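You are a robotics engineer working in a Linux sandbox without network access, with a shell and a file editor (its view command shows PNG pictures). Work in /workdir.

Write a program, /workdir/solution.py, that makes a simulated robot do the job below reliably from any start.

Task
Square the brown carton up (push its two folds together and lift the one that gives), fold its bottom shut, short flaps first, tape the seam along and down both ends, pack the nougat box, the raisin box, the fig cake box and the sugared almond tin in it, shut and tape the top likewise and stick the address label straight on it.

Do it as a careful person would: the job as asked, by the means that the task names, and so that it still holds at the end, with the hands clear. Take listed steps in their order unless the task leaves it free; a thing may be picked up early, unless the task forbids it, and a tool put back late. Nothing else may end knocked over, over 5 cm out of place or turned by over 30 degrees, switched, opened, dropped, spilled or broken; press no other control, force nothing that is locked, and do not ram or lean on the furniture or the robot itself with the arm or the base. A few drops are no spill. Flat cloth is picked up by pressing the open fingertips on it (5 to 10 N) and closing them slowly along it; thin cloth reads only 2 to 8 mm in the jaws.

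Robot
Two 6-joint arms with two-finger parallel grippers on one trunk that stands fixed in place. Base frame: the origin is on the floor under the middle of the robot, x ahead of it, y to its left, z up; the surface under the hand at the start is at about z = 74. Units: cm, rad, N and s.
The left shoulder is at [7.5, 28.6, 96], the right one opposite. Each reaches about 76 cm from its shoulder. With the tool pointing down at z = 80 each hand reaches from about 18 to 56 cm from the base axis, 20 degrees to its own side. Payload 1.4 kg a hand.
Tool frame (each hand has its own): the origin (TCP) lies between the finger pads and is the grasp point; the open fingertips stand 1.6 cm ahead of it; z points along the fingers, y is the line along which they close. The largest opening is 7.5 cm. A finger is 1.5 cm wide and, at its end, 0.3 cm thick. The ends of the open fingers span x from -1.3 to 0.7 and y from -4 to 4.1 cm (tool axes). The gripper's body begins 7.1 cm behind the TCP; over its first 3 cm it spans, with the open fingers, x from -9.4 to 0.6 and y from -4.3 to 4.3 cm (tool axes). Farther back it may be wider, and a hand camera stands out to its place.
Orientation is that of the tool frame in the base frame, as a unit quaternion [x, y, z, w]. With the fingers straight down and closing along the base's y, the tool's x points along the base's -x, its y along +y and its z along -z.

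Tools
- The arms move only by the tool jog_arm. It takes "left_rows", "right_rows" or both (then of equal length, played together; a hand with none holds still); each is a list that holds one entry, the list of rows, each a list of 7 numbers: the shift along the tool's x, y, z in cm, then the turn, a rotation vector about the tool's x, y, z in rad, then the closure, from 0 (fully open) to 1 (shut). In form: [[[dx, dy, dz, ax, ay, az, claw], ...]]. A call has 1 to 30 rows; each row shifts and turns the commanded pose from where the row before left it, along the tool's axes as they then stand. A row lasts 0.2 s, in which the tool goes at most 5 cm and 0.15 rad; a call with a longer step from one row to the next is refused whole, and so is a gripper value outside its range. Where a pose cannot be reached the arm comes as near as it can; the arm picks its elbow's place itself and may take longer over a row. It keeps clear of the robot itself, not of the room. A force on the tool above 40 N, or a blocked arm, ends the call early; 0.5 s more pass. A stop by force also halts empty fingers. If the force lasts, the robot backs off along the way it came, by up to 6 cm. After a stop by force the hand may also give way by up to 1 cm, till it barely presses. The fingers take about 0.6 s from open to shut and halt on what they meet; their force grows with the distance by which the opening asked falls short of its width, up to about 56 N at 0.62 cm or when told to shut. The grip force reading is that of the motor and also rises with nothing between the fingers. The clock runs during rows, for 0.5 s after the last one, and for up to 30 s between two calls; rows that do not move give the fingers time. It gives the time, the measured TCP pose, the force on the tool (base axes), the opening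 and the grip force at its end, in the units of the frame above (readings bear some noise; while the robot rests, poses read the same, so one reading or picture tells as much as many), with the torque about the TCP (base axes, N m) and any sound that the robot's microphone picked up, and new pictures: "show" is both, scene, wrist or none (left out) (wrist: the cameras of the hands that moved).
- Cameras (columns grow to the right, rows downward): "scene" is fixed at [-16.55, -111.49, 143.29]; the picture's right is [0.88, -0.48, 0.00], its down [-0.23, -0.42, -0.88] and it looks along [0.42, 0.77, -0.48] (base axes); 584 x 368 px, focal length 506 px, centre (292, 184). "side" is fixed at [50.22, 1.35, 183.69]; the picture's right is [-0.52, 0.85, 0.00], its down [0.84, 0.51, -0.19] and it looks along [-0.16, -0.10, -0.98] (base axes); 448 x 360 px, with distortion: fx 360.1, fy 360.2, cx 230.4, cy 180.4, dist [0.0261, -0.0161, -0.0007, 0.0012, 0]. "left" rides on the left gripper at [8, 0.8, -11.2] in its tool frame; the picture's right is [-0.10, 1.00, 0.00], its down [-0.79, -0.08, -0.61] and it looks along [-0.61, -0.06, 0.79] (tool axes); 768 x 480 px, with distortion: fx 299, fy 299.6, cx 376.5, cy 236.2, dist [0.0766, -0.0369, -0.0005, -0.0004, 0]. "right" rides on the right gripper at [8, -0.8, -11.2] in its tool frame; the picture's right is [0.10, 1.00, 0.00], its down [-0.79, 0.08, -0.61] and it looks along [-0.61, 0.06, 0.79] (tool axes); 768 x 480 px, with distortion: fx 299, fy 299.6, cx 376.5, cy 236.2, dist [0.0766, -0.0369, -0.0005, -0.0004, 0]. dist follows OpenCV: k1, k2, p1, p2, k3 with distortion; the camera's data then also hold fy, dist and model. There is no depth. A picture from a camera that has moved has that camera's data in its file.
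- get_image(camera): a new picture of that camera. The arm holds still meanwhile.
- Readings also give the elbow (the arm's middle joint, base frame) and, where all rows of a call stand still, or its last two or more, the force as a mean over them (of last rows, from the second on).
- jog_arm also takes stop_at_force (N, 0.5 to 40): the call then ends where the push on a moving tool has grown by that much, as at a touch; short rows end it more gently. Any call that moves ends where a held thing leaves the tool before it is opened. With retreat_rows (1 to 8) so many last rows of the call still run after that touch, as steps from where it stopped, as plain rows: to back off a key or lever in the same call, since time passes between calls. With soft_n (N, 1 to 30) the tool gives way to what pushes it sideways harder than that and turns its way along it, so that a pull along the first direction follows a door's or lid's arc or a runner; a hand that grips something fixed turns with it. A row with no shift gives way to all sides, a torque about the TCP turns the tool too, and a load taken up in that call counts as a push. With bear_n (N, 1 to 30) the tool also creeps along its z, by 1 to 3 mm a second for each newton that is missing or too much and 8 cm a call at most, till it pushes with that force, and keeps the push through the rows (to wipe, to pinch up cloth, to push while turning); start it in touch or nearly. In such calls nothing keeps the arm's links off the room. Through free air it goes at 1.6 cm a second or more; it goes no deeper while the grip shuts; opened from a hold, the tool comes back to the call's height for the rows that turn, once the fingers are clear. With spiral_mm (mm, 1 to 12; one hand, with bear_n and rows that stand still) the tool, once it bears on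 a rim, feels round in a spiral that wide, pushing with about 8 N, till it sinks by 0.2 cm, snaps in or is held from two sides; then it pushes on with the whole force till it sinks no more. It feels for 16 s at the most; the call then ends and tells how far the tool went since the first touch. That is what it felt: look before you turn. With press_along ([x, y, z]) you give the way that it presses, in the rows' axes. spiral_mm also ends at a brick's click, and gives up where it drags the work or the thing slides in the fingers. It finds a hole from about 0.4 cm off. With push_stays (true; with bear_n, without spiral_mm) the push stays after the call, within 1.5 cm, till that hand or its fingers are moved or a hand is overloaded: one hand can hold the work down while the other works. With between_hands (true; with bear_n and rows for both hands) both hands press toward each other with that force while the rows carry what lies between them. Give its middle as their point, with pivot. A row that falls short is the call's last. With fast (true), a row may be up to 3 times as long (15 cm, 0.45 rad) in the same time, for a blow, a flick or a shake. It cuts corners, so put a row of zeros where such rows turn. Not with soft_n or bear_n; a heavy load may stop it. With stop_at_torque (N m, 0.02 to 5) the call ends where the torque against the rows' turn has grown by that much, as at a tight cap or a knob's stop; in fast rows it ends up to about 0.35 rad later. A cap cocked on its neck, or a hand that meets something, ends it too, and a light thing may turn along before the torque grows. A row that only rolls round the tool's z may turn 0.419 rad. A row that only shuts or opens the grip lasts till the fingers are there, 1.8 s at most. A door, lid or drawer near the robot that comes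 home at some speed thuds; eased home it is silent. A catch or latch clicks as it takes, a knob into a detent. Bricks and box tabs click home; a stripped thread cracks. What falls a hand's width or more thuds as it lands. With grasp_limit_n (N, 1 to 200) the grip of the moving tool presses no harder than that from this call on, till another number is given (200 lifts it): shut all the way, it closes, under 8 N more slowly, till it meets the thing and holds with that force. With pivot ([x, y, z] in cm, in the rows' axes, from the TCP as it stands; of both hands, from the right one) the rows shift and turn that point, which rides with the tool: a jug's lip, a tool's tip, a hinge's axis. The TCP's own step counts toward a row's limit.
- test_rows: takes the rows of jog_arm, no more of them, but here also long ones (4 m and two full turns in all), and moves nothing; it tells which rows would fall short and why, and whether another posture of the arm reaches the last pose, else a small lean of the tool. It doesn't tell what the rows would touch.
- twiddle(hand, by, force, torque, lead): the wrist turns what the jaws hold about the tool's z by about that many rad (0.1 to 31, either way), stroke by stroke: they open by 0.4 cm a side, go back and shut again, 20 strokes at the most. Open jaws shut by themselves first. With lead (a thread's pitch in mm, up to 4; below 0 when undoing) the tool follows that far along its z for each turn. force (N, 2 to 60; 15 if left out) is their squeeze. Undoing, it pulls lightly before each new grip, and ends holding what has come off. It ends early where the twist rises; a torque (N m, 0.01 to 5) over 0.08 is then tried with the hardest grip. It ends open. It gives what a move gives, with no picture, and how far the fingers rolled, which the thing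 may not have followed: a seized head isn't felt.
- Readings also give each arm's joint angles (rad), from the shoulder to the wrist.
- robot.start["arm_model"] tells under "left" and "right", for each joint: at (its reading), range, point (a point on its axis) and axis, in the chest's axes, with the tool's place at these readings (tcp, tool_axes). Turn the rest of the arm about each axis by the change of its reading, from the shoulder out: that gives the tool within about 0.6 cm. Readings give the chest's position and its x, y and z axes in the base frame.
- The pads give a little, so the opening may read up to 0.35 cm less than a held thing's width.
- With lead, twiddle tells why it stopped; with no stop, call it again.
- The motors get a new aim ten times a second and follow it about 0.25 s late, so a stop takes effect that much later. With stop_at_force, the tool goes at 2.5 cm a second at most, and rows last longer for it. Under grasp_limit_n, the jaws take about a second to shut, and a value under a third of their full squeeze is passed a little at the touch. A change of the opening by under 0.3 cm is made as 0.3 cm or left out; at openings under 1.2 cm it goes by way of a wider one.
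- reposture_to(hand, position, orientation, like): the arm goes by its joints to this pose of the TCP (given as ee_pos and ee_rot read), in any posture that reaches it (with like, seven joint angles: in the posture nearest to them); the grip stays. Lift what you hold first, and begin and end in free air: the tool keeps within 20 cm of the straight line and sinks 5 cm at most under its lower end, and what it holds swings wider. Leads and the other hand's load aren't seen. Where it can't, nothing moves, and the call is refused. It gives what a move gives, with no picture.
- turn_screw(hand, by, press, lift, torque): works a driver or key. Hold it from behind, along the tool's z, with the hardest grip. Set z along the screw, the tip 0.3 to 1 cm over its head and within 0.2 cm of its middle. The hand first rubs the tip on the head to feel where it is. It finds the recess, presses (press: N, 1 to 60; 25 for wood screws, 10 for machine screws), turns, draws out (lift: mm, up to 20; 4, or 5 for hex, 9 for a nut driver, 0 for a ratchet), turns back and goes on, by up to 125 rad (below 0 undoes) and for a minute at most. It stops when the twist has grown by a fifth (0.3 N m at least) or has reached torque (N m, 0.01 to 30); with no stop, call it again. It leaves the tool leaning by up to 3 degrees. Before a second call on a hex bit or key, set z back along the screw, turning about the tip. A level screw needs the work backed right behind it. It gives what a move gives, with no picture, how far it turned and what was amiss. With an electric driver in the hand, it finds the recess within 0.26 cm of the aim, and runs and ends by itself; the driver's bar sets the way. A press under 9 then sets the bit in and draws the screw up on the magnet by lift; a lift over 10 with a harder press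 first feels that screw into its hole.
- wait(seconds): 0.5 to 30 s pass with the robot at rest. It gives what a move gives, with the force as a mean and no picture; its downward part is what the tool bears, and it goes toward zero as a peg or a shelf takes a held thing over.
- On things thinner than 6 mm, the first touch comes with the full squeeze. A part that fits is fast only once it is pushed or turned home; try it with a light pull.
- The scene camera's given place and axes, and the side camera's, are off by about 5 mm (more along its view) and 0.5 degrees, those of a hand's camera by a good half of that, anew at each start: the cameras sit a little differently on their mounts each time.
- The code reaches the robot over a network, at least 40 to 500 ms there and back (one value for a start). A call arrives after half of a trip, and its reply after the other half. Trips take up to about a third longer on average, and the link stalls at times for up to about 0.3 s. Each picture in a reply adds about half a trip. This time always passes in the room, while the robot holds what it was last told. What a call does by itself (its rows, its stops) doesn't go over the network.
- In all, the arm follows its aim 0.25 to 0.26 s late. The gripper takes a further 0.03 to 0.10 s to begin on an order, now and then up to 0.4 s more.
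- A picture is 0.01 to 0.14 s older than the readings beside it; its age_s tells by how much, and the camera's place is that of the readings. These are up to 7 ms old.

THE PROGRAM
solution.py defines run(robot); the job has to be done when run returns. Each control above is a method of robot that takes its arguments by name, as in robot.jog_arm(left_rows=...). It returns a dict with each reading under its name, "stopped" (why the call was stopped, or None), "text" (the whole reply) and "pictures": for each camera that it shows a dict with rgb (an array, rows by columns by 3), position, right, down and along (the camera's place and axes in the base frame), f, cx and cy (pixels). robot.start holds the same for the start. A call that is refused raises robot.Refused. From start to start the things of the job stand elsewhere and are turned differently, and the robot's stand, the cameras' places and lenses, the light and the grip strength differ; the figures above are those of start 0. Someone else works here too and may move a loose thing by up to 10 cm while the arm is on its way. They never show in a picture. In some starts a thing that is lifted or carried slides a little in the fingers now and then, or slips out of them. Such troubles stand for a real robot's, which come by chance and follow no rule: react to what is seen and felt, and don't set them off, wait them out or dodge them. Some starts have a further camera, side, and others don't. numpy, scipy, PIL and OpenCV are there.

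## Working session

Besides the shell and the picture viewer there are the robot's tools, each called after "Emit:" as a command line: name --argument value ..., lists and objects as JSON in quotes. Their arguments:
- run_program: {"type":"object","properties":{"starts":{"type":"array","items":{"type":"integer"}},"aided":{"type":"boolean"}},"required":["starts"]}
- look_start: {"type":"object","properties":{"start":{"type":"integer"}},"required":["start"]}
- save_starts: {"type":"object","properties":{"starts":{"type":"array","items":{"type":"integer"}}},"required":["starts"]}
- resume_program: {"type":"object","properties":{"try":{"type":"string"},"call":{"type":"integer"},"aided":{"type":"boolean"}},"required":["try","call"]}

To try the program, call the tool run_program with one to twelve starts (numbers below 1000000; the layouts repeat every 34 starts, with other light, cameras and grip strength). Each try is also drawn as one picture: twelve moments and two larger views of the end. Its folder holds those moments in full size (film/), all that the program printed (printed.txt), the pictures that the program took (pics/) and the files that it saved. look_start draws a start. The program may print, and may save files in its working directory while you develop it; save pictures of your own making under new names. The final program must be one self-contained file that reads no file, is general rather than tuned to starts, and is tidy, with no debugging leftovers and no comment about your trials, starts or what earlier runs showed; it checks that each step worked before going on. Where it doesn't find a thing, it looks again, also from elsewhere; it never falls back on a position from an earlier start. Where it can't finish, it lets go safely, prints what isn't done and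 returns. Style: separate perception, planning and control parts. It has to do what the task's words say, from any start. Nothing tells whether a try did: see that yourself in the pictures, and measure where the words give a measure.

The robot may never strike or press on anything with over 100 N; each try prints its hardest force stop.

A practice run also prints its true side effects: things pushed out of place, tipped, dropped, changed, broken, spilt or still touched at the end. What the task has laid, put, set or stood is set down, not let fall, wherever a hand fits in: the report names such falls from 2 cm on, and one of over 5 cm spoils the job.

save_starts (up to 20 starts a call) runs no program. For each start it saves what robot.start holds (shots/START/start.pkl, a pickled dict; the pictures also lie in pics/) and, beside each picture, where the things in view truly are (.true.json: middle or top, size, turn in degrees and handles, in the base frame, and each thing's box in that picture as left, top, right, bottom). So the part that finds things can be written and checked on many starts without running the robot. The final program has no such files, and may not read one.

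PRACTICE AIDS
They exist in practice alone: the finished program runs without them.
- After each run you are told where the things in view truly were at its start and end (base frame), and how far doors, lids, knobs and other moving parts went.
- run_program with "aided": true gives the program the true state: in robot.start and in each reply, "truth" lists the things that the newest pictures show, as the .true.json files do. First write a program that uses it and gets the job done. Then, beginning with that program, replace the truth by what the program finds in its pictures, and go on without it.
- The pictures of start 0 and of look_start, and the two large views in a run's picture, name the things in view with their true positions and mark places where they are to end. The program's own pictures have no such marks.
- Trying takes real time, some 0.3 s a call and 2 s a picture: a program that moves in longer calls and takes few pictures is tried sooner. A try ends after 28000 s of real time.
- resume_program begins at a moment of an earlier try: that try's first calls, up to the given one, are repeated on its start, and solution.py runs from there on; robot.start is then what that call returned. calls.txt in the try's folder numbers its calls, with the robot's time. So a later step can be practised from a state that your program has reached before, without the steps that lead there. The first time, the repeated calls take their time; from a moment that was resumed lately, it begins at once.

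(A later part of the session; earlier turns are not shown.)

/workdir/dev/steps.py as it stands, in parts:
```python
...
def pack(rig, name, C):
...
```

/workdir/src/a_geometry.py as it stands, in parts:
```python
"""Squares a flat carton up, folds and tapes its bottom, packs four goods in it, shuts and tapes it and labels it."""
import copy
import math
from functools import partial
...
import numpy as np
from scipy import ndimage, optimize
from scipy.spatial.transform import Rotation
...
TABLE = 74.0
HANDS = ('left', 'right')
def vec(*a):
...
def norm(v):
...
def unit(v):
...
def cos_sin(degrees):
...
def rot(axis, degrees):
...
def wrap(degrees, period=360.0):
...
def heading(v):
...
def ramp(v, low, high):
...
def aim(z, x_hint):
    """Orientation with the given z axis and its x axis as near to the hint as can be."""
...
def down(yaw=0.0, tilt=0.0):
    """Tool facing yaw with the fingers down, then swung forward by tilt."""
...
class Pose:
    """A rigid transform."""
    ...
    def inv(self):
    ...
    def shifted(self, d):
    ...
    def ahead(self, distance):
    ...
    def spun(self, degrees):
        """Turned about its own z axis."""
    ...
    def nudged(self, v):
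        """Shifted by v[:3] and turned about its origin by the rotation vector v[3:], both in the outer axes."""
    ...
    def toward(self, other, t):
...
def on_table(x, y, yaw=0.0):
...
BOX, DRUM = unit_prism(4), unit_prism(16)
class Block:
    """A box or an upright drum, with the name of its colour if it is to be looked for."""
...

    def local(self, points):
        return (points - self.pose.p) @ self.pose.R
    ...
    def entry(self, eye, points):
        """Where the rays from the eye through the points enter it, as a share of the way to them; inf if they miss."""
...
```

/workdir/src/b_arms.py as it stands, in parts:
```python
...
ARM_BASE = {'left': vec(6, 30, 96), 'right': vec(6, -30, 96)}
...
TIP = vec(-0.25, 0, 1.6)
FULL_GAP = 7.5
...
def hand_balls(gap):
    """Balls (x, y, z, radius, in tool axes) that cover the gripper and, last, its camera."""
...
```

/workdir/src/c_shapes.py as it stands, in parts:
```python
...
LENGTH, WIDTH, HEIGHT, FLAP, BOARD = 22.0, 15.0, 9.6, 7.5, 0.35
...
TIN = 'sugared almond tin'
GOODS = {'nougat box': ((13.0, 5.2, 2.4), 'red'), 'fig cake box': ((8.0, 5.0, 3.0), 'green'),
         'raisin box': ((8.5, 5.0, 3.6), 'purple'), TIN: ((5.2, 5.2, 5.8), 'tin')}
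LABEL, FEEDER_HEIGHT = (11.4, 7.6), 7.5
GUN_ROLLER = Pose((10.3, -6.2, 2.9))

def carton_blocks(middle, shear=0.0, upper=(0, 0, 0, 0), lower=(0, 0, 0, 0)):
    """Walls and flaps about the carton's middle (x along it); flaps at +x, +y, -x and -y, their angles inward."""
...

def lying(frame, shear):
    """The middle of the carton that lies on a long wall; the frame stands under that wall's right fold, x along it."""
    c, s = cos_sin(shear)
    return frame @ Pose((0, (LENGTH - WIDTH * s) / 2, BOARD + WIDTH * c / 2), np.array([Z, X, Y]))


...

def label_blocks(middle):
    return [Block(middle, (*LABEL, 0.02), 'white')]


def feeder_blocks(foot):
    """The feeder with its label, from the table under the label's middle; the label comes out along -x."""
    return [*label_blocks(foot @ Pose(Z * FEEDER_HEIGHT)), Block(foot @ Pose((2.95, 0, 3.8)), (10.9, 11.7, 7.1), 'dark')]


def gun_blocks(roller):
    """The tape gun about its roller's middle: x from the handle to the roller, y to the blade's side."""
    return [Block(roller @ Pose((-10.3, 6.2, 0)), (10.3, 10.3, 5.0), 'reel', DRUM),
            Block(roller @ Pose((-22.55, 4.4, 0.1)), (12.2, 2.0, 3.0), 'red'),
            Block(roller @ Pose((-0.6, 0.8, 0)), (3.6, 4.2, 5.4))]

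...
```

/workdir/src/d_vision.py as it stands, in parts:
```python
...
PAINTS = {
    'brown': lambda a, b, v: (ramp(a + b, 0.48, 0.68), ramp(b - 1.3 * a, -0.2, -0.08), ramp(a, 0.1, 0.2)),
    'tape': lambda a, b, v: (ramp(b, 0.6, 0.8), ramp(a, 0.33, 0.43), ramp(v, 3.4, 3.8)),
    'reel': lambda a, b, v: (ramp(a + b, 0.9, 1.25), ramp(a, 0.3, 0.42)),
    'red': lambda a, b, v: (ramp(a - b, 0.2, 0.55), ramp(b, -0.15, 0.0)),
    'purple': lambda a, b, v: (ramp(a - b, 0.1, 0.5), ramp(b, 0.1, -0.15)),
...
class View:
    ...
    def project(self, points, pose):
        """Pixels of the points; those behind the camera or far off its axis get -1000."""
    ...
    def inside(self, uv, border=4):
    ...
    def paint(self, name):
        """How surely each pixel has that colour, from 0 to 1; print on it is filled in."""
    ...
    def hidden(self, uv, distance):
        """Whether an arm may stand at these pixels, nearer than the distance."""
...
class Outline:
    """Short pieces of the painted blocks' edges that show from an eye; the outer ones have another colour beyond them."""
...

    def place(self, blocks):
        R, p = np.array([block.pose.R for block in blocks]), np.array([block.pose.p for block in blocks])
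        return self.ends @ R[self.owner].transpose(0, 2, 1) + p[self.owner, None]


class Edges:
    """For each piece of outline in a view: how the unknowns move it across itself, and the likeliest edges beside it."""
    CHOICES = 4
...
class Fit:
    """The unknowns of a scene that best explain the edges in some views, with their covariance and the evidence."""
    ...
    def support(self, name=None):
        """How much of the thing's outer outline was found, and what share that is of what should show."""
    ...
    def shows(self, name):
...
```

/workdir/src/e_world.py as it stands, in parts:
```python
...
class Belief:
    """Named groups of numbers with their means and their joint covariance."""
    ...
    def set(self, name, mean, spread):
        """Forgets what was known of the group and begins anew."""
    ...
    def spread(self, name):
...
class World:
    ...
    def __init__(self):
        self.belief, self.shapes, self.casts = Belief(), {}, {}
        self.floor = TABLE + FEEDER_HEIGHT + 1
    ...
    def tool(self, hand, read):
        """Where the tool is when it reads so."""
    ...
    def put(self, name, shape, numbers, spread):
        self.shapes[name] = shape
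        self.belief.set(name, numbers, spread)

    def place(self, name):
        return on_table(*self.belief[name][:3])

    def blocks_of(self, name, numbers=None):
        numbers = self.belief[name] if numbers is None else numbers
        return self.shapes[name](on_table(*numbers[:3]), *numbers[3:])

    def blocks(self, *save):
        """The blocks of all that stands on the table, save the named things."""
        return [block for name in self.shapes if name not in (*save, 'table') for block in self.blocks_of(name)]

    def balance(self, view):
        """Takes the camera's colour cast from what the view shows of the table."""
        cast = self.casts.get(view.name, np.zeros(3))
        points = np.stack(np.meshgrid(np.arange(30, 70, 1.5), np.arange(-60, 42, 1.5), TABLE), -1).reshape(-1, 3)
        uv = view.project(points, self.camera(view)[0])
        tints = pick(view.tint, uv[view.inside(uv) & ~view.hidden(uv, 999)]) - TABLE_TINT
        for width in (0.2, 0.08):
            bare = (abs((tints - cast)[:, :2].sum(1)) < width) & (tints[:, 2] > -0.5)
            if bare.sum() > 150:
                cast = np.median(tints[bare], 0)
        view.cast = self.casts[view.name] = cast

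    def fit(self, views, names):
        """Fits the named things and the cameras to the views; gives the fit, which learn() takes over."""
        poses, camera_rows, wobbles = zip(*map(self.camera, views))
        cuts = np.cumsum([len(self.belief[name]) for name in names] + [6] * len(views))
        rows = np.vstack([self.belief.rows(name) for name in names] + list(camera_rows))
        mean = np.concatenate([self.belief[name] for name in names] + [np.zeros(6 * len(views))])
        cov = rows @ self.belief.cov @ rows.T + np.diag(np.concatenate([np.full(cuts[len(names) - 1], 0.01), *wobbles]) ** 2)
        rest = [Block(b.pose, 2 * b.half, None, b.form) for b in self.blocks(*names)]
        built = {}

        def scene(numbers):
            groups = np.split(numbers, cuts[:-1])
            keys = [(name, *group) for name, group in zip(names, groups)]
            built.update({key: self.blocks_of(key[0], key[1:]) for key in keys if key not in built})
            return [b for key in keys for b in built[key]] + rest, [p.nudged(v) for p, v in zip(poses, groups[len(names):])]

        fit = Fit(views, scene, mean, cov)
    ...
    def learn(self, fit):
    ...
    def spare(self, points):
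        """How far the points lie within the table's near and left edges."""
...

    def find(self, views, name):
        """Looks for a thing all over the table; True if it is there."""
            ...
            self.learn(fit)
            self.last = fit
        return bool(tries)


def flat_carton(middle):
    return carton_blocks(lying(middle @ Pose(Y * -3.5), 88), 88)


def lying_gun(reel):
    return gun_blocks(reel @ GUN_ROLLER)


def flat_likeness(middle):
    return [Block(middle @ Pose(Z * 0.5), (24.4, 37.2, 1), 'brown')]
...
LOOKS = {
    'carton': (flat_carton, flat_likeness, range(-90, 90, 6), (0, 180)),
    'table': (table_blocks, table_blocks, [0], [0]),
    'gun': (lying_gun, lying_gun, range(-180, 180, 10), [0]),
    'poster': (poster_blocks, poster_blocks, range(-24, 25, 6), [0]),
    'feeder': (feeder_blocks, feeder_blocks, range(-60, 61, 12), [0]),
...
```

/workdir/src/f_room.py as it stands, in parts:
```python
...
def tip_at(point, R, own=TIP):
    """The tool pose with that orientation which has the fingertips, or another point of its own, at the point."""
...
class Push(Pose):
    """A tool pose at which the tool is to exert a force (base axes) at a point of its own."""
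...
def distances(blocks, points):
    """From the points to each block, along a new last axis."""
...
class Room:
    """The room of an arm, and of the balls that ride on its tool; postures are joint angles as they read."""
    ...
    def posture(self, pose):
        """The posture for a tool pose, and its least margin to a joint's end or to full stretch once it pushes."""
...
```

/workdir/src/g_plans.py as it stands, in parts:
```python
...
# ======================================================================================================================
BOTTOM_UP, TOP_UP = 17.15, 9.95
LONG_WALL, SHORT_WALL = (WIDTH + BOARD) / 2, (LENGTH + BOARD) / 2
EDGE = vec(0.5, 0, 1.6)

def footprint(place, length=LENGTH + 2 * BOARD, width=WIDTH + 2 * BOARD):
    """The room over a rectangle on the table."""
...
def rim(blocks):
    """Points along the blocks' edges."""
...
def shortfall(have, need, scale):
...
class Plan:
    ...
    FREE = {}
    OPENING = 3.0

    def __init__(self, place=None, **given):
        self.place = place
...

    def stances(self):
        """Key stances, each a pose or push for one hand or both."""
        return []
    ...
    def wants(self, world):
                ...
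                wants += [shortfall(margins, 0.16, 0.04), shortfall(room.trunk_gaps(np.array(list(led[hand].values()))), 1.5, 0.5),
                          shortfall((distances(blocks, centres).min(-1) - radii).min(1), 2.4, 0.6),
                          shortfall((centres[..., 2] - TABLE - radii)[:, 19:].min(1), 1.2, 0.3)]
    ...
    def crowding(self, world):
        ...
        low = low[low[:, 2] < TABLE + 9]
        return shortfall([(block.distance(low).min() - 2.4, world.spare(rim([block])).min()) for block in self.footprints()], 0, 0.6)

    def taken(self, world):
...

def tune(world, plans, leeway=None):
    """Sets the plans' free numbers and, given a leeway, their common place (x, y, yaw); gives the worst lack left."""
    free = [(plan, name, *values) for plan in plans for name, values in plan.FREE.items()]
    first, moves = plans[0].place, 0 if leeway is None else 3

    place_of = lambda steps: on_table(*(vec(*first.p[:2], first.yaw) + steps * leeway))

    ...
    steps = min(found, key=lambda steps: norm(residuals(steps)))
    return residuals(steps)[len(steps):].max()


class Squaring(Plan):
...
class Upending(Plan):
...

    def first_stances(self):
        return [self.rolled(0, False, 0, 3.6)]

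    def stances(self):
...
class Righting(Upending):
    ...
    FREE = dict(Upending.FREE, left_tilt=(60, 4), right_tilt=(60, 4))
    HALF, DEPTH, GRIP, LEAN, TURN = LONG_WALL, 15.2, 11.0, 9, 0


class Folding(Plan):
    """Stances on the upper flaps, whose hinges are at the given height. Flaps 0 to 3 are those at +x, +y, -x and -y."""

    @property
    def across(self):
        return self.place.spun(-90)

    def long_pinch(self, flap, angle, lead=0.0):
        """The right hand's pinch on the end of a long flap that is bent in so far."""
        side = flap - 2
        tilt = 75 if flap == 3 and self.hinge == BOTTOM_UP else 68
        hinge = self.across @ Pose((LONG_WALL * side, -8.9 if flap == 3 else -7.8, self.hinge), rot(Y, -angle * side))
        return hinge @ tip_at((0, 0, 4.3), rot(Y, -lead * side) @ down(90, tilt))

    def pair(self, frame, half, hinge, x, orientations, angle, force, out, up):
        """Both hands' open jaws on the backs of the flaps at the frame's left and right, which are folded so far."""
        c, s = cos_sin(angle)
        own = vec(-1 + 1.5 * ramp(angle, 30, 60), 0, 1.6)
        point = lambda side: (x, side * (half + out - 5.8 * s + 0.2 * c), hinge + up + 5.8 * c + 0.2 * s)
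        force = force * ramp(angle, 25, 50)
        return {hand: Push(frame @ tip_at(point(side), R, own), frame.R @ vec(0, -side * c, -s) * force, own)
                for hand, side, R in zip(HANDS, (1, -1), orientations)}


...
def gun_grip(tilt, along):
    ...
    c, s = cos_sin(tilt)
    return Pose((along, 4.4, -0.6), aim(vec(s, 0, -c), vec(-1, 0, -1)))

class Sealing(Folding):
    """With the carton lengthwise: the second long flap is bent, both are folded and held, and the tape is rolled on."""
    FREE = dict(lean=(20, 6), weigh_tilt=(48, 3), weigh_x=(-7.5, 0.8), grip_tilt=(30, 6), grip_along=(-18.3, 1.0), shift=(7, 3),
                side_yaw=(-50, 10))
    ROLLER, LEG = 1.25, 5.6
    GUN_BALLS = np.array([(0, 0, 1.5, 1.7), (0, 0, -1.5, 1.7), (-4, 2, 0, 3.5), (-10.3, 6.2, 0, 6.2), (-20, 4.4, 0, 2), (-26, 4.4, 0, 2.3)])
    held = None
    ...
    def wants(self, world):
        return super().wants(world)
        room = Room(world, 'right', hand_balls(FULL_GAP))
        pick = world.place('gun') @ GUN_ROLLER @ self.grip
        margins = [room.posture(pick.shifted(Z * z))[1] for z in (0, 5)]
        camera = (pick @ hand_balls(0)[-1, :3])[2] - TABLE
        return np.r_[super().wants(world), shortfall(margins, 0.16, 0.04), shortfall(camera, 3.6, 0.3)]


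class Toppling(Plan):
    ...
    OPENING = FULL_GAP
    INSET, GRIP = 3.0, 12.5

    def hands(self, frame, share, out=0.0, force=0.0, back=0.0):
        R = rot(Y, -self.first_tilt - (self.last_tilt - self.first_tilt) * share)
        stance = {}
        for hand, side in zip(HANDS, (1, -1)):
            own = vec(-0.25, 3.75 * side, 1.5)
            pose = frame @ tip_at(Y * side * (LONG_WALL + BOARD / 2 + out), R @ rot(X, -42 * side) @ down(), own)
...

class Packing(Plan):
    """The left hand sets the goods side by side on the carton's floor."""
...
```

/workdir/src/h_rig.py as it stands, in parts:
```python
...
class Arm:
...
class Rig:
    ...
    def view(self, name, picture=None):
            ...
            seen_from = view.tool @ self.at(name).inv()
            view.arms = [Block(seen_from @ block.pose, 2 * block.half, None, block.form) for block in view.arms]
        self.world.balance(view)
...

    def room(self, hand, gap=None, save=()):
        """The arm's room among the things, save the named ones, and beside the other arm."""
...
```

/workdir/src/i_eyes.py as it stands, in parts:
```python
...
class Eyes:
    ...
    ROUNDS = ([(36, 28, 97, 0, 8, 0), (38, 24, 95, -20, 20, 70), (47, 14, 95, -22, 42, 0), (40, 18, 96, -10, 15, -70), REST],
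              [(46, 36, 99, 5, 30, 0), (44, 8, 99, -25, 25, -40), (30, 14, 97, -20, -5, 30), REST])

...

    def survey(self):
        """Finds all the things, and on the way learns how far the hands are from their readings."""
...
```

View /workdir/view/a.png

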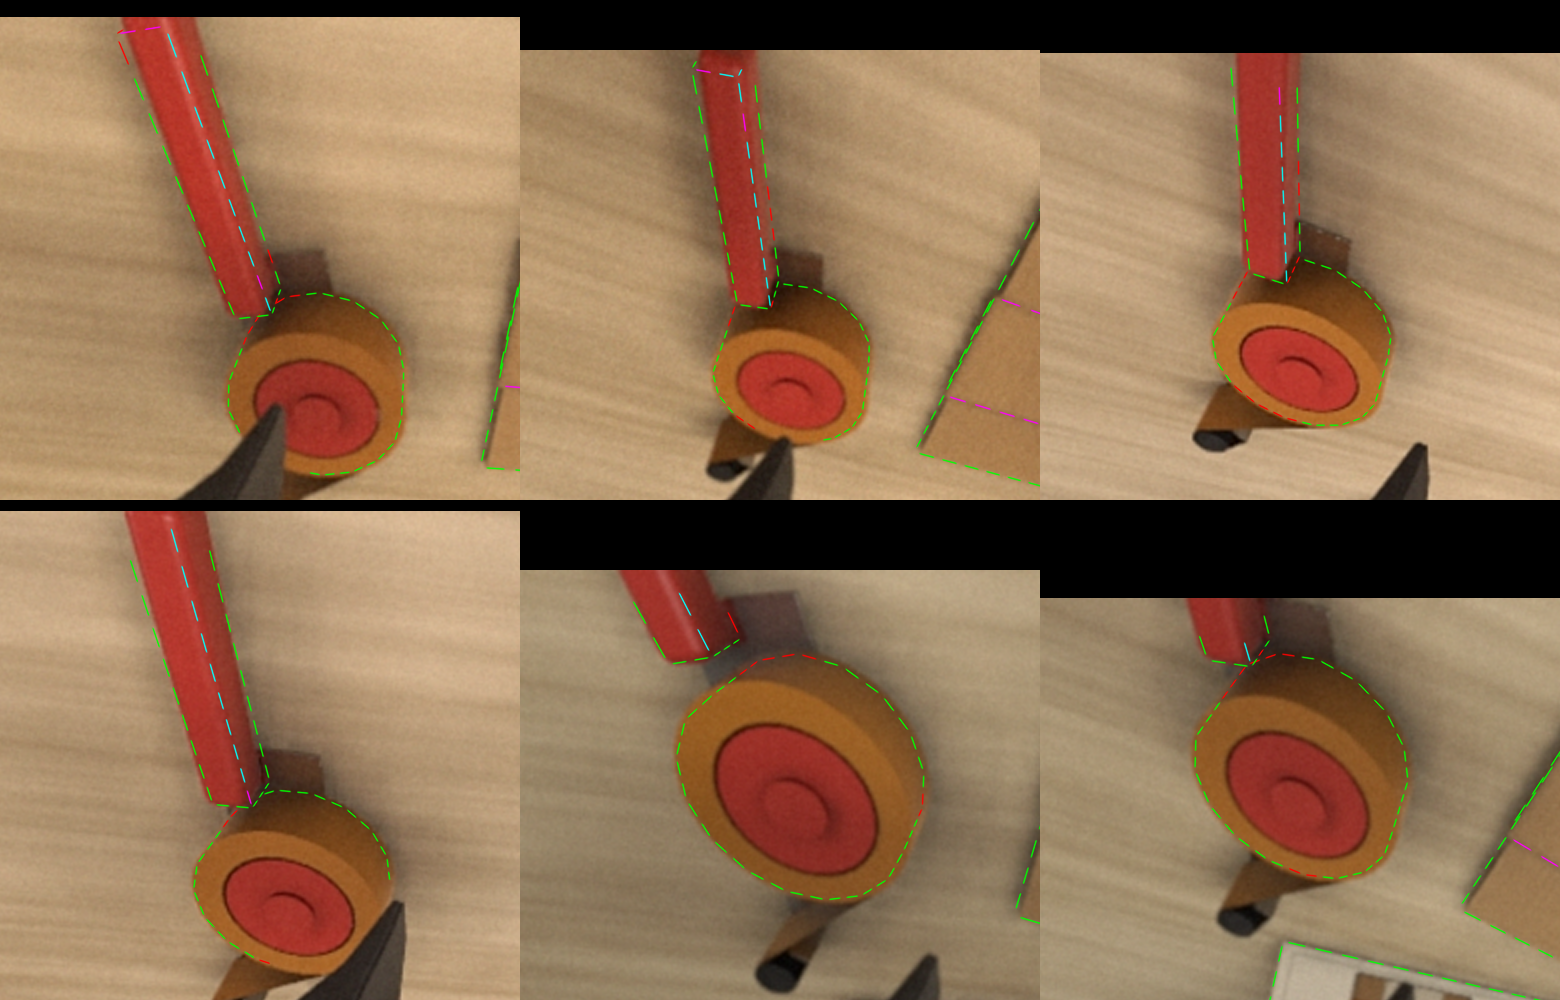

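```bash
cd /workdir && cat > /tmp/t4.py <<'E'
exec(open('/workdir/tools/vis.py').read())
PAINTS['black']=lambda a,b,v:(ramp(v,4.1,3.6),)
def gun(P,n):
    rx,ry,rd,rh,rz,h0,h1,hy,hw,hh,hz,hyaw,hub,ox,oy,od,oz=n
    return [Block(P@Pose((rx,ry,rz)),(rd,rd,rh),'reel',DRUM),Block(P@Pose(((h0+h1)/2,hy,hz),rot(Z,hyaw)),(h0-h1,hw,hh),'red'),
            Block(P@Pose((rx,ry,rz+rh/2+0.01)),(hub,hub,0.02),'red',DRUM),Block(P@Pose((ox,oy,oz)),(od,od,0.05),'black',DRUM)]
m=vec(-10.3,6.2,10.4,5,0,-16.5,-29.3,4,2.1,3,0,0,7,0,0,2.5,2.6); sp=vec(.5,.5,.3,.2,.2,.5,1,.6,.3,.3,.3,1,.5,.8,.8,.2,.2)
C=np.diag(sp**2); ims=[]
for rep in range(2):
  C=np.diag(sp**2)
  for s,(x,y,yaw) in {42:(46.1,-43.6,10),35:(46.4,-51.1,-3),20:(37.7,-51.4,10)}.items():
    d=rundir(97,s); W=world_of(d,'survey')
    calls=[2,6,14,18]+[int(f[-14 if 'scene' in f else -13:][:4].strip('c_')) for f in glob.glob(d+'/c02[12]_*.png')]
    V=[view_of(d,c,W) for c in calls]
    poses,rows,wob=zip(*map(W.camera,V)); R=np.vstack(rows); cc=R@W.belief.cov@R.T+np.diag(np.concatenate(wob)**2)
    import scipy.linalg
    cov=scipy.linalg.block_diag(C,np.diag([.1,.1,.4])**2,cc); mean=np.r_[m,x,y,yaw,np.zeros(len(cc))]
    rest=W.blocks_of('carton')+W.blocks_of('poster')
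    def scene(n):
        P=on_table(*n[17:20])@Pose((13.4,-5.25,2.9))
        return gun(P,n[:17]),[p.nudged(v) for p,v in zip(poses,n[20:].reshape(-1,6))]
    f=Fit(V,scene,mean,cov); m=f.mean[:17]; C=f.cov[:17,:17]+1e-4*np.eye(17); print(s,m,f.mean[17:20])
    if rep:
      for i in (0,3):
        im=draw(V[i],f.edges[i],f.found[i],2,False); uv=f.edges[i].uv; c=((uv.max(0)+uv.min(0))).astype(int)
        im=cv2.copyMakeBorder(im,400,400,400,400,0); ims.append(im[c[1]+400-250:c[1]+400+250,c[0]+400-260:c[0]+400+260])
print(np.sqrt(np.diag(C)))
sheet(ims,3,0.8)
E
python3 /tmp/t4.py; python3 - <<'E'
import json,glob
for f in glob.glob('/workdir/shots/*/pics/*.true.json'):
    j=json.load(open(f)); t=[t for t in (j if isinstance(j,list) else j['things']) if 'gun' in t['name']]
    if t: print(t[0]); break
E
```

```text
42 [-10.11   6.21  10.4    4.97  -0.04 -16.22 -28.18   3.59   2.1    3.    -0.06   0.38   7.     0.     0.     2.5    2.6 ] [ 46.13 -43.61  10.07]
35 [ -9.98   6.22  10.4    4.86  -0.05 -16.08 -27.62   3.57   2.1    3.    -0.16   0.44   7.     0.     0.     2.5    2.6 ] [ 46.43 -51.1   -2.98]
20 [-10.04   6.14  10.4    4.81   0.04 -16.   -27.3    3.46   2.1    3.    -0.16   0.53   7.     0.     0.     2.5    2.6 ] [ 37.71 -51.42  10.09]
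42 [ -9.93   6.16  10.4    4.89   0.03 -15.93 -27.02   3.49   2.1    3.    -0.08   0.81   7.     0.     0.     2.5    2.6 ] [ 46.11 -43.6   10.02]
35 [ -9.85   6.21  10.4    4.85   0.01 -15.86 -26.76   3.52   2.1    3.    -0.15   0.81   7.     0.     0.     2.5    2.6 ] [ 46.41 -51.09  -3.  ]
20 [ -9.92   6.13  10.4    4.79   0.08 -15.83 -26.64   3.42   2.1    3.    -0.15   0.88   7.     0.     0.     2.5    2.6 ] [ 37.7  -51.42  10.09]
[0.18 0.16 0.3  0.12 0.09 0.45 0.54 0.17 0.3  0.3  0.11 0.57 0.5  0.8  0.8  0.2  0.2 ]
```

```bash
cd /workdir && python3 - <<'E'
s=open('/tmp/t4.py').read()
s=s.replace("def gun(P,n):","""def place(self, blocks):
    h=np.array([b.half for b in blocks])
    if not hasattr(self,'h0'): self.h0=h
    R, p = np.array([block.pose.R for block in blocks]), np.array([block.pose.p for block in blocks])
    return (self.ends*(h/self.h0)[self.owner,None]) @ R[self.owner].transpose(0, 2, 1) + p[self.owner, None]
Outline.place=place
def gun(P,n):""").replace("rh/2+0.01)),(hub,hub,0.02)","rh/2+0.1)),(hub,hub,0.3)").replace("(od,od,0.05)","(od,od,0.3)").replace("-29.3,4,2.1","-29.8,3.6,2.1")
open('/tmp/t4.py','w').write(s)
E
python3 /tmp/t4.py
```

```text
42 [-10.15   6.16  10.32   4.89  -0.   -16.12 -28.86   3.56   1.88   2.73   0.15   0.16   7.03   0.     0.     2.5    2.6 ] [ 46.13 -43.6   10.02]
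35 [ -9.98   6.2   10.4    4.83  -0.04 -15.92 -28.74   3.56   1.88   2.72   0.05   0.17   7.13   0.     0.     2.5    2.6 ] [ 46.42 -51.1   -2.98]
20 [ -9.94   6.13  10.48   4.73  -0.   -15.86 -28.77   3.48   1.88   2.71   0.03   0.22   7.19   0.     0.     2.5    2.6 ] [ 37.71 -51.42  10.01]
42 [ -9.89   6.15  10.36   4.8    0.03 -15.81 -28.56   3.52   1.89   2.69   0.15   0.31   7.12   0.     0.     2.5    2.6 ] [ 46.11 -43.6    9.99]
35 [ -9.8    6.2   10.43   4.78  -0.02 -15.71 -28.53   3.54   1.88   2.71   0.04   0.22   7.17   0.     0.     2.5    2.6 ] [ 46.41 -51.1   -3.  ]
20 [ -9.79   6.13  10.5    4.7    0.   -15.71 -28.6    3.47   1.88   2.7    0.03   0.26   7.21   0.     0.     2.5    2.6 ] [ 37.7  -51.42  10.  ]
[0.18 0.16 0.08 0.11 0.1  0.19 0.21 0.17 0.07 0.12 0.12 0.53 0.07 0.8  0.8  0.2  0.2 ]
```

View /workdir/view/a.png

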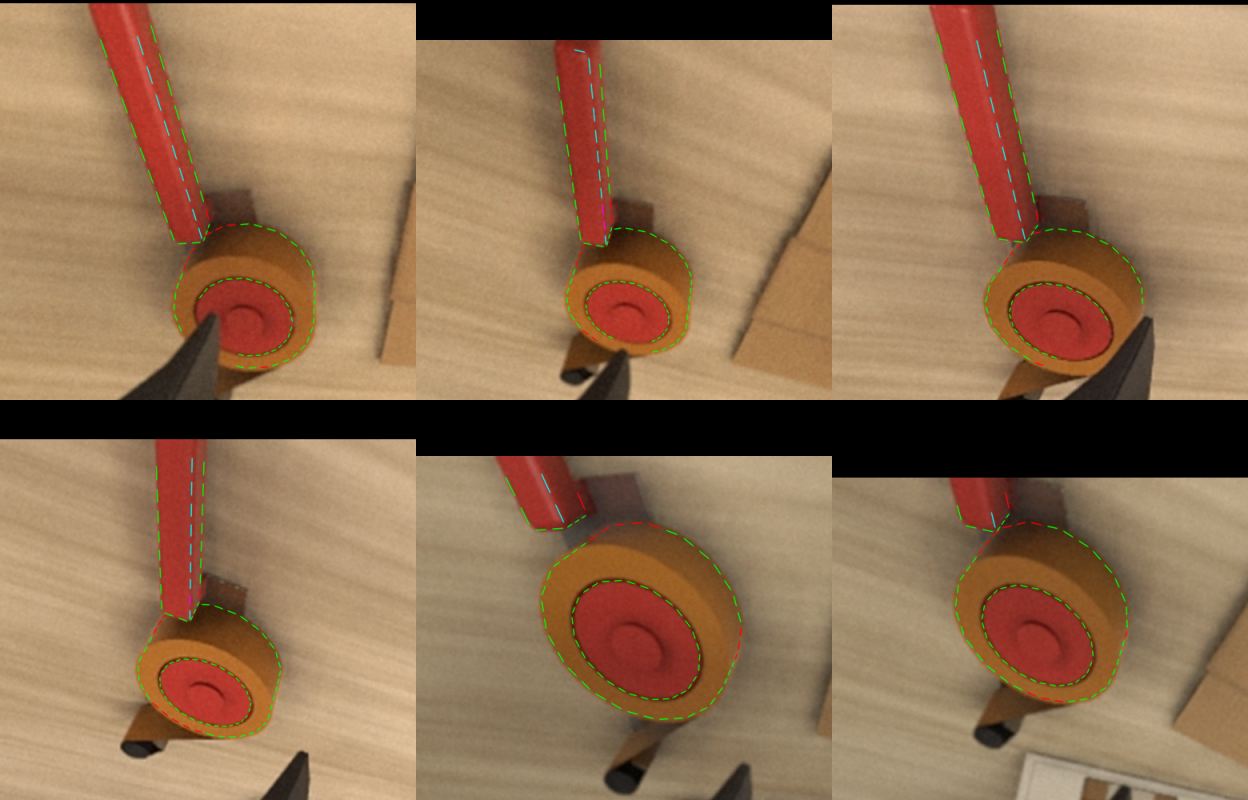

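```bash
cd /workdir && python3 - <<'E'
s=open('/tmp/t4.py').read()
a=s.index("      for i in (0,3):"); b=s.index("print(np.sqrt")
s=s[:a]+"""      for i in (0,1,2,3):
        P=on_table(*f.mean[17:20])@Pose((13.4,-5.25,2.9)); cam=poses[i].nudged(f.mean[20:].reshape(-1,6)[i]); t=np.linspace(0,6.283,24)
        c=V[i].project(P.p,cam).astype(int)
        if not V[i].inside(c): continue
        im=cv2.resize(cv2.copyMakeBorder(V[i].rgb[:,:,::-1],60,60,60,60,0)[c[1]+20:c[1]+100,c[0]+20:c[0]+100],None,fx=4,fy=4,interpolation=cv2.INTER_CUBIC)
        for z,col in ((2.5,(0,255,0)),(-2.5,(255,0,0))):
          for u in V[i].project(P@np.c_[1.25*np.cos(t),1.25*np.sin(t),0*t+z],cam): cv2.circle(im,tuple(((u-c+40.5)*4).astype(int).tolist()),1,col,-1)
        ims.append(im)
"""+s[b:].replace("sheet(ims,3,0.8)","sheet(ims,4,1)")
open('/tmp/t5.py','w').write(s)
E
python3 /tmp/t5.py >/dev/null
```

```text
(no output)
```

View /workdir/view/a.png

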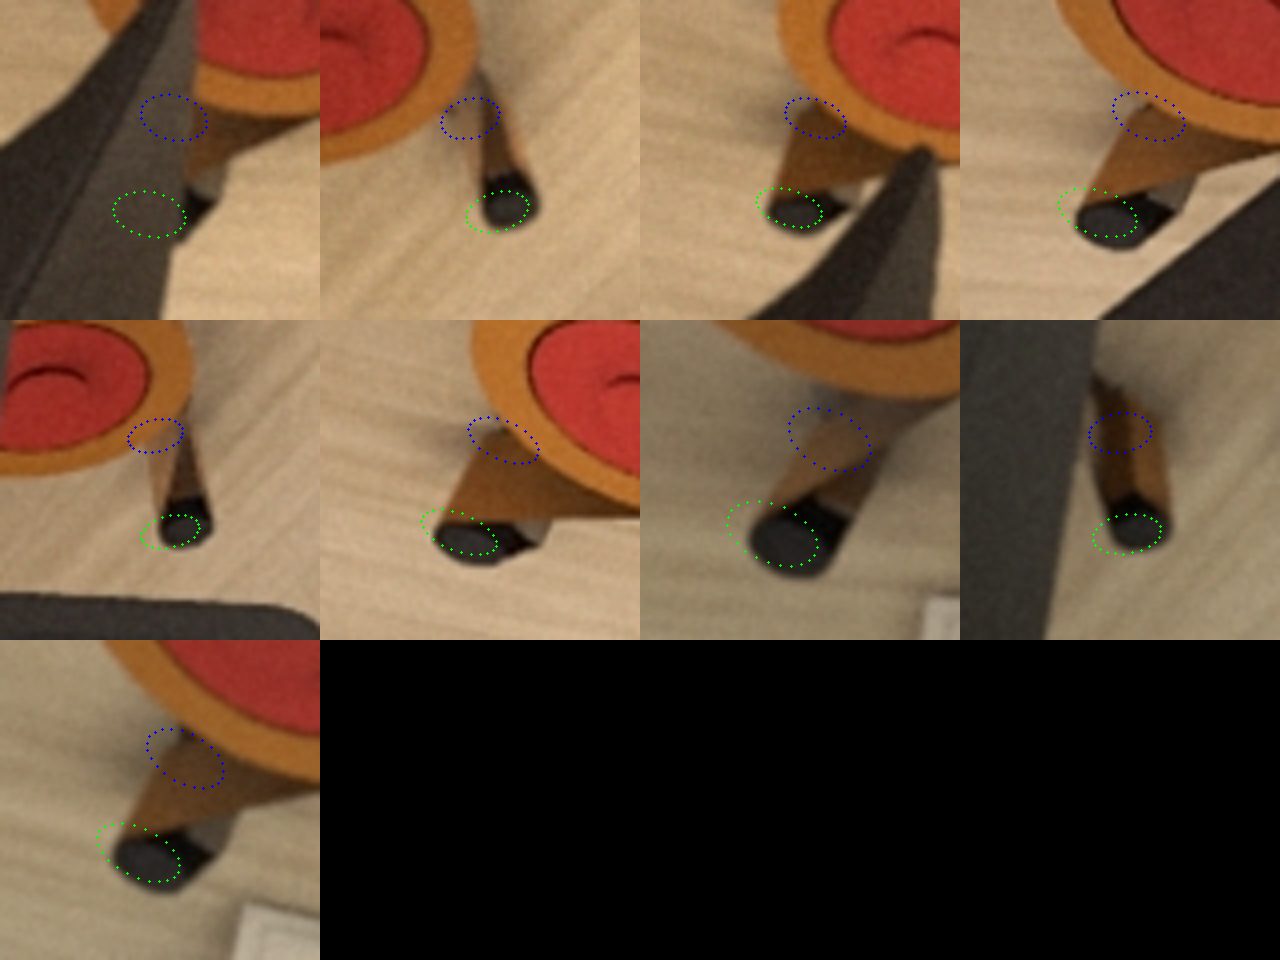

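```bash
cd /workdir && cp -r src /tmp/src_ctx12 && python3 - <<'E'
def sub(path, *pairs):
    s=open(path).read()
    for a,b in pairs:
        assert s.count(a)==1,(path,a,s.count(a)); s=s.replace(a,b)
    open(path,'w').write(s)
sub('src/c_shapes.py',
("GUN_ROLLER = Pose((10.3, -6.2, 2.9))","BOTTOM_UP, TOP_UP = 17.15, 9.95\nLONG_WALL, SHORT_WALL = (WIDTH + BOARD) / 2, (LENGTH + BOARD) / 2\nGUN_ROLLER, HANDLE_Y, HANDLE_WIDTH = Pose((10.1, -5.7, 2.9)), 3.05, 2.2"),
('''def lying(frame, shear):
    """The middle of the carton that lies on a long wall; the frame stands under that wall's right fold, x along it."""
    c, s = cos_sin(shear)
    return frame @ Pose((0, (LENGTH - WIDTH * s) / 2, BOARD + WIDTH * c / 2), np.array([Z, X, Y]))
''','''def lying_carton(place, shear=88.0):
    """The carton on a long wall, x along its folds; the place is the middle of the flat one."""
    c, s = cos_sin(shear)
    return carton_blocks(place @ Pose((0, (WIDTH - WIDTH * s) / 2, BOARD + WIDTH * c / 2), np.array([Z, X, Y])), shear)


def standing_carton(hinge, place, shear, *flaps):
    """The carton with its upper flaps' hinges at that height: on its open top flaps, or on its shut bottom."""
    return carton_blocks(place @ Pose(Z * (hinge - HEIGHT / 2)), shear, flaps, [90 * (hinge == TOP_UP)] * 4)


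def toppled_carton(place):
    """The carton on a short wall, with its shut bottom toward +x."""
    return carton_blocks(place @ Pose(Z * (SHORT_WALL + BOARD / 2), rot(Y, -90)), lower=[90] * 4)
'''),
('''def gun_blocks(roller):
    """The tape gun about its roller's middle: x from the handle to the roller, y to the blade's side."""
    return [Block(roller @ Pose((-10.3, 6.2, 0)), (10.3, 10.3, 5.0), 'reel', DRUM),
            Block(roller @ Pose((-22.55, 4.4, 0.1)), (12.2, 2.0, 3.0), 'red'),
            Block(roller @ Pose((-0.6, 0.8, 0)), (3.6, 4.2, 5.4))]''',
'''def gun_blocks(foot):
    """The tape gun, from the table under its reel: x from the handle to the roller, y to the blade's side."""
    reel, roller = foot @ Pose(Z * GUN_ROLLER.p[2]), foot @ GUN_ROLLER
    return [Block(reel, (10.4, 10.4, 4.8), 'reel', DRUM), Block(reel @ Pose(Z * 2.5), (7.15, 7.15, 0.3), 'red', DRUM),
            Block(roller @ Pose((-22.4, HANDLE_Y, 0)), (12.8, 1.95, 2.75), 'red'), Block(roller @ Pose((-0.6, 0.8, 0)), (3.6, 4.2, 5.4))]'''),
('''def label_blocks(middle):
    return [Block(middle, (*LABEL, 0.02), 'white')]
''','''def label_blocks(height, foot):
    return [Block(foot @ Pose(Z * height), (*LABEL, 0.02), 'white')]
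'''),
("*label_blocks(foot @ Pose(Z * FEEDER_HEIGHT))","*label_blocks(FEEDER_HEIGHT, foot)"))
sub('src/e_world.py',
("self.belief, self.shapes, self.casts = Belief(), {}, {}","self.belief, self.shapes, self.held, self.casts = Belief(), {}, {}, {}"),
('''        self.shapes[name] = shape
        self.belief.set(name, numbers, spread)

    def place(self, name):
        return on_table(*self.belief[name][:3])

    def blocks_of(self, name, numbers=None):
        numbers = self.belief[name] if numbers is None else numbers
        return self.shapes[name](on_table(*numbers[:3]), *numbers[3:])
''','''        self.shapes[name] = shape
        self.held.pop(name, None)
        self.belief.set(name, numbers, spread)

    def expect(self, name, place=None, spread=0.6, shape=None, rest=None):
        """The thing has come to about that place, or may have shifted; it may have another shape and further numbers."""
        place = place or self.place(name)
        rest = self.rest(name) if rest is None else rest
        turn = 1.0 if name == TIN else 3 * spread
        self.put(name, shape or self.shapes[name], (*place.p[:2], place.yaw, *rest), (spread, spread, turn, *np.full(len(rest), 3.0)))

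    def bent(self, flaps, spread=10.0):
        """The standing carton's flaps (number: angle) have been bent."""
        for flap, angle in flaps.items():
            at = self.belief.slots['carton'][4 + flap]
            self.belief.mean[at], self.belief.cov[at, at] = angle, self.belief.cov[at, at] + spread ** 2

    def take(self, name, grip):
        """The thing rides on a tool, whose pose from it is the grip; its numbers are now how it has slid, in tool axes."""
        self.held[name] = grip
        self.belief.set(name, np.zeros(6), (0.4, 0.1, 0.4, 0.015, 0.05, 0.015))

    def place(self, name, numbers=None):
        """The thing's pose on the table or, if it is held, from the tool."""
        numbers = self.belief[name] if numbers is None else numbers
        return Pose().nudged(numbers) @ self.held[name].inv() if name in self.held else on_table(*numbers[:3])

    def rest(self, name, numbers=None):
        """The thing's numbers beyond its place: for the carton its shear and, if it stands, its flaps' angles."""
        return (self.belief[name] if numbers is None else numbers)[6 if name in self.held else 3:]

    def blocks_of(self, name, numbers=None):
        return self.shapes[name](self.place(name, numbers), *self.rest(name, numbers))
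'''),
("if name not in (*save, 'table')","if name not in (*save, *self.held, 'table')"),
('''which learn() takes over."""''','''which learn() takes over.

        A held thing rides with the first view's camera."""'''),
("np.full(cuts[len(names) - 1], 0.01)","np.full(cuts[len(names) - 1], 0.002)"),
('''        built = {}

        def scene(numbers):
            groups = np.split(numbers, cuts[:-1])
            keys = [(name, *group) for name, group in zip(names, groups)]
            built.update({key: self.blocks_of(key[0], key[1:]) for key in keys if key not in built})
            return [b for key in keys for b in built[key]] + rest, [p.nudged(v) for p, v in zip(poses, groups[len(names):])]
''','''        mount = poses[0].inv() @ self.tool(views[0].name, views[0].tool) if views[0].name in HANDS else None
        built = {}

        def scene(numbers):
            groups = np.split(numbers, cuts[:-1])
            cameras, blocks = [p.nudged(v) for p, v in zip(poses, groups[len(names):])], []
            for name, group in zip(names, groups):
                key = (name, *group)
                if key not in built:
                    built[key] = self.blocks_of(name, group)
                blocks += [b.moved(cameras[0] @ mount) for b in built[key]] if name in self.held else built[key]
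            return blocks + rest, cameras
'''),
("            self.last = fit\n",""),
('''def flat_carton(middle):
    return carton_blocks(lying(middle @ Pose(Y * -3.5), 88), 88)


def lying_gun(reel):
    return gun_blocks(reel @ GUN_ROLLER)


''',''),
("(flat_carton, flat_likeness","(lying_carton, flat_likeness"),("(lying_gun, lying_gun,","(gun_blocks, gun_blocks,"),
('''    def find(self, views, name):''','''    def update(self, views, name, *others):
        """Fits a thing where it is expected or, if it does not show well there, a hand's breadth around; True if it shows."""
        fit = self.fit(views, [name, *others])
        if fit.support(name)[1] < 0.6 and name not in self.held:
            expected, tries = self.belief, [(fit, self.belief)]
            shifts = [np.zeros(2)] + [reach * vec(*cos_sin(way)) for reach, count in ((4.5, 5), (9, 9)) for way in np.arange(count) * 360 / count]
            for shift in shifts:
                self.belief = copy.deepcopy(expected)
                numbers = expected[name] + np.pad(shift, (0, len(expected[name]) - 2))
                self.belief.set(name, numbers, np.maximum(expected.spread(name), np.pad((2, 2, 8 * (name != TIN)), (0, len(numbers) - 3))))
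                tries.append((self.fit(views, [name, *others]), self.belief))
                if tries[-1][0].support(name)[1] > 0.62 or not shift.any() and tries[-1][0].support(name)[1] > 0.5:
                    break
            merit = [tried.score * tried.support(name)[1] * (1.15 if tried is fit else 1) for tried, _ in tries]
            fit, belief = tries[np.argmax(merit)]
            self.belief = belief if fit.shows(name) else expected
        if fit.shows(name):
            self.learn(fit)
        return fit.shows(name)

    def colour(self, views, paint, points):
        """The share of the points, over the views that show them, that have the colour; None if too few show."""
        shares = []
        for view in views:
            pose = self.camera(view)[0]
            uv = view.project(points, pose)
            distance = norm(points - pose.p)
            clear = np.min([block.entry(pose.p, points) for block in self.blocks()], 0) > 1 - 0.6 / distance
            shares += list(pick(view.paint(paint), uv)[view.inside(uv) & ~view.hidden(uv, distance) & clear])
        return float(np.mean(shares)) if len(shares) > len(points) / 5 else None

    def find(self, views, name):'''))
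sub('src/a_geometry.py',("    def local(self, points):","    def moved(self, by):\n        return Block(by @ self.pose, 2 * self.half, self.paint, self.form)\n\n    def local(self, points):"))
sub('src/h_rig.py',("[Block(seen_from @ block.pose, 2 * block.half, None, block.form) for block in view.arms]","[block.moved(seen_from) for block in view.arms]"),
('''    def room(self, hand, gap=None, save=()):''','''    def lift(self, height, *hands):
        """Stops pushing, where the tools have got to, and raises them."""
        for hand in hands:
            self.arms[hand].aim.trim = np.zeros(3)
        self.move(**{hand: [self.at(hand).shifted(Z * z) for z in (0.4, height)] for hand in hands})

    def room(self, hand, gap=None, save=()):'''))

s=open('src/g_plans.py').read()
s=s.replace("BOTTOM_UP, TOP_UP = 17.15, 9.95\nLONG_WALL, SHORT_WALL = (WIDTH + BOARD) / 2, (LENGTH + BOARD) / 2\n","")
open('src/g_plans.py','w').write(s)
sub('src/g_plans.py',
("    OPENING = 3.0\n\n    def __init__","    OPENING, SPARE, OVERHANG = 3.0, 2.4, 0.0\n    thing, lack = 'carton', 0.0\n\n    def __init__"),
('''    def stances(self):
        """Key''','''    def follow(self, world):
        """Takes over where the thing is now believed to be."""
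        self.place = world.place(self.thing)

    def stances(self):
        """Key'''),
("(distances(blocks, centres).min(-1) - radii).min(1), 2.4, 0.6)","(distances(blocks, centres).min(-1) - radii).min(1), self.SPARE, self.SPARE / 4)"),
("world.spare(rim([block])).min())","world.spare(rim([block])).min() + self.OVERHANG)"),
('''    return residuals(steps)[len(steps):].max()

''','''    plans[0].lack = residuals(steps)[len(steps):].max()
    return plans[0].lack


def best_of(world, plans):
    """The first of the plans that lacks next to nothing, else the one that lacks least."""
    tried = []
    for plan in plans:
        plan.lack = plan.wants(world).max()
        if plan.lack < 0.3:
            return plan
        tried.append(plan)
    return min(tried, key=lambda plan: plan.lack)


def suits(world, plan):
    """Whether the carton stands about as well for the plan where it is as at the plan's place."""
    return tune(world, [plan.at(world.place('carton'))]) < max(1.4, plan.lack + 0.6)


class Sliding(Plan):
    """Fingertips press on the flat carton, at the given points of it, and slide it from start toward the place."""
    FREE = dict(bow_x=(0, 3), bow_y=(0, 3), bow_turn=(0, 0.1))
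    OPENING, OVERHANG = 0.0, 7.0
    SIZE, PRESS = (24.6, 37.4), 5.0
    points, shares = {}, np.linspace(0, 1, 9)[1:-1]

    def pose(self, share):
        """The carton at that share of its way; one hand alone does not turn it."""
        bow, turn = 4 * share * (1 - share), wrap(self.place.yaw - self.start.yaw) * (len(self.points) != 1)
        x, y, _ = self.start.toward(self.place, share).p + bow * vec(self.bow_x, self.bow_y, 0)
        return on_table(x, y, self.start.yaw + turn * (share + bow * self.bow_turn))

    def follow(self, world):
        self.start = world.place('carton')

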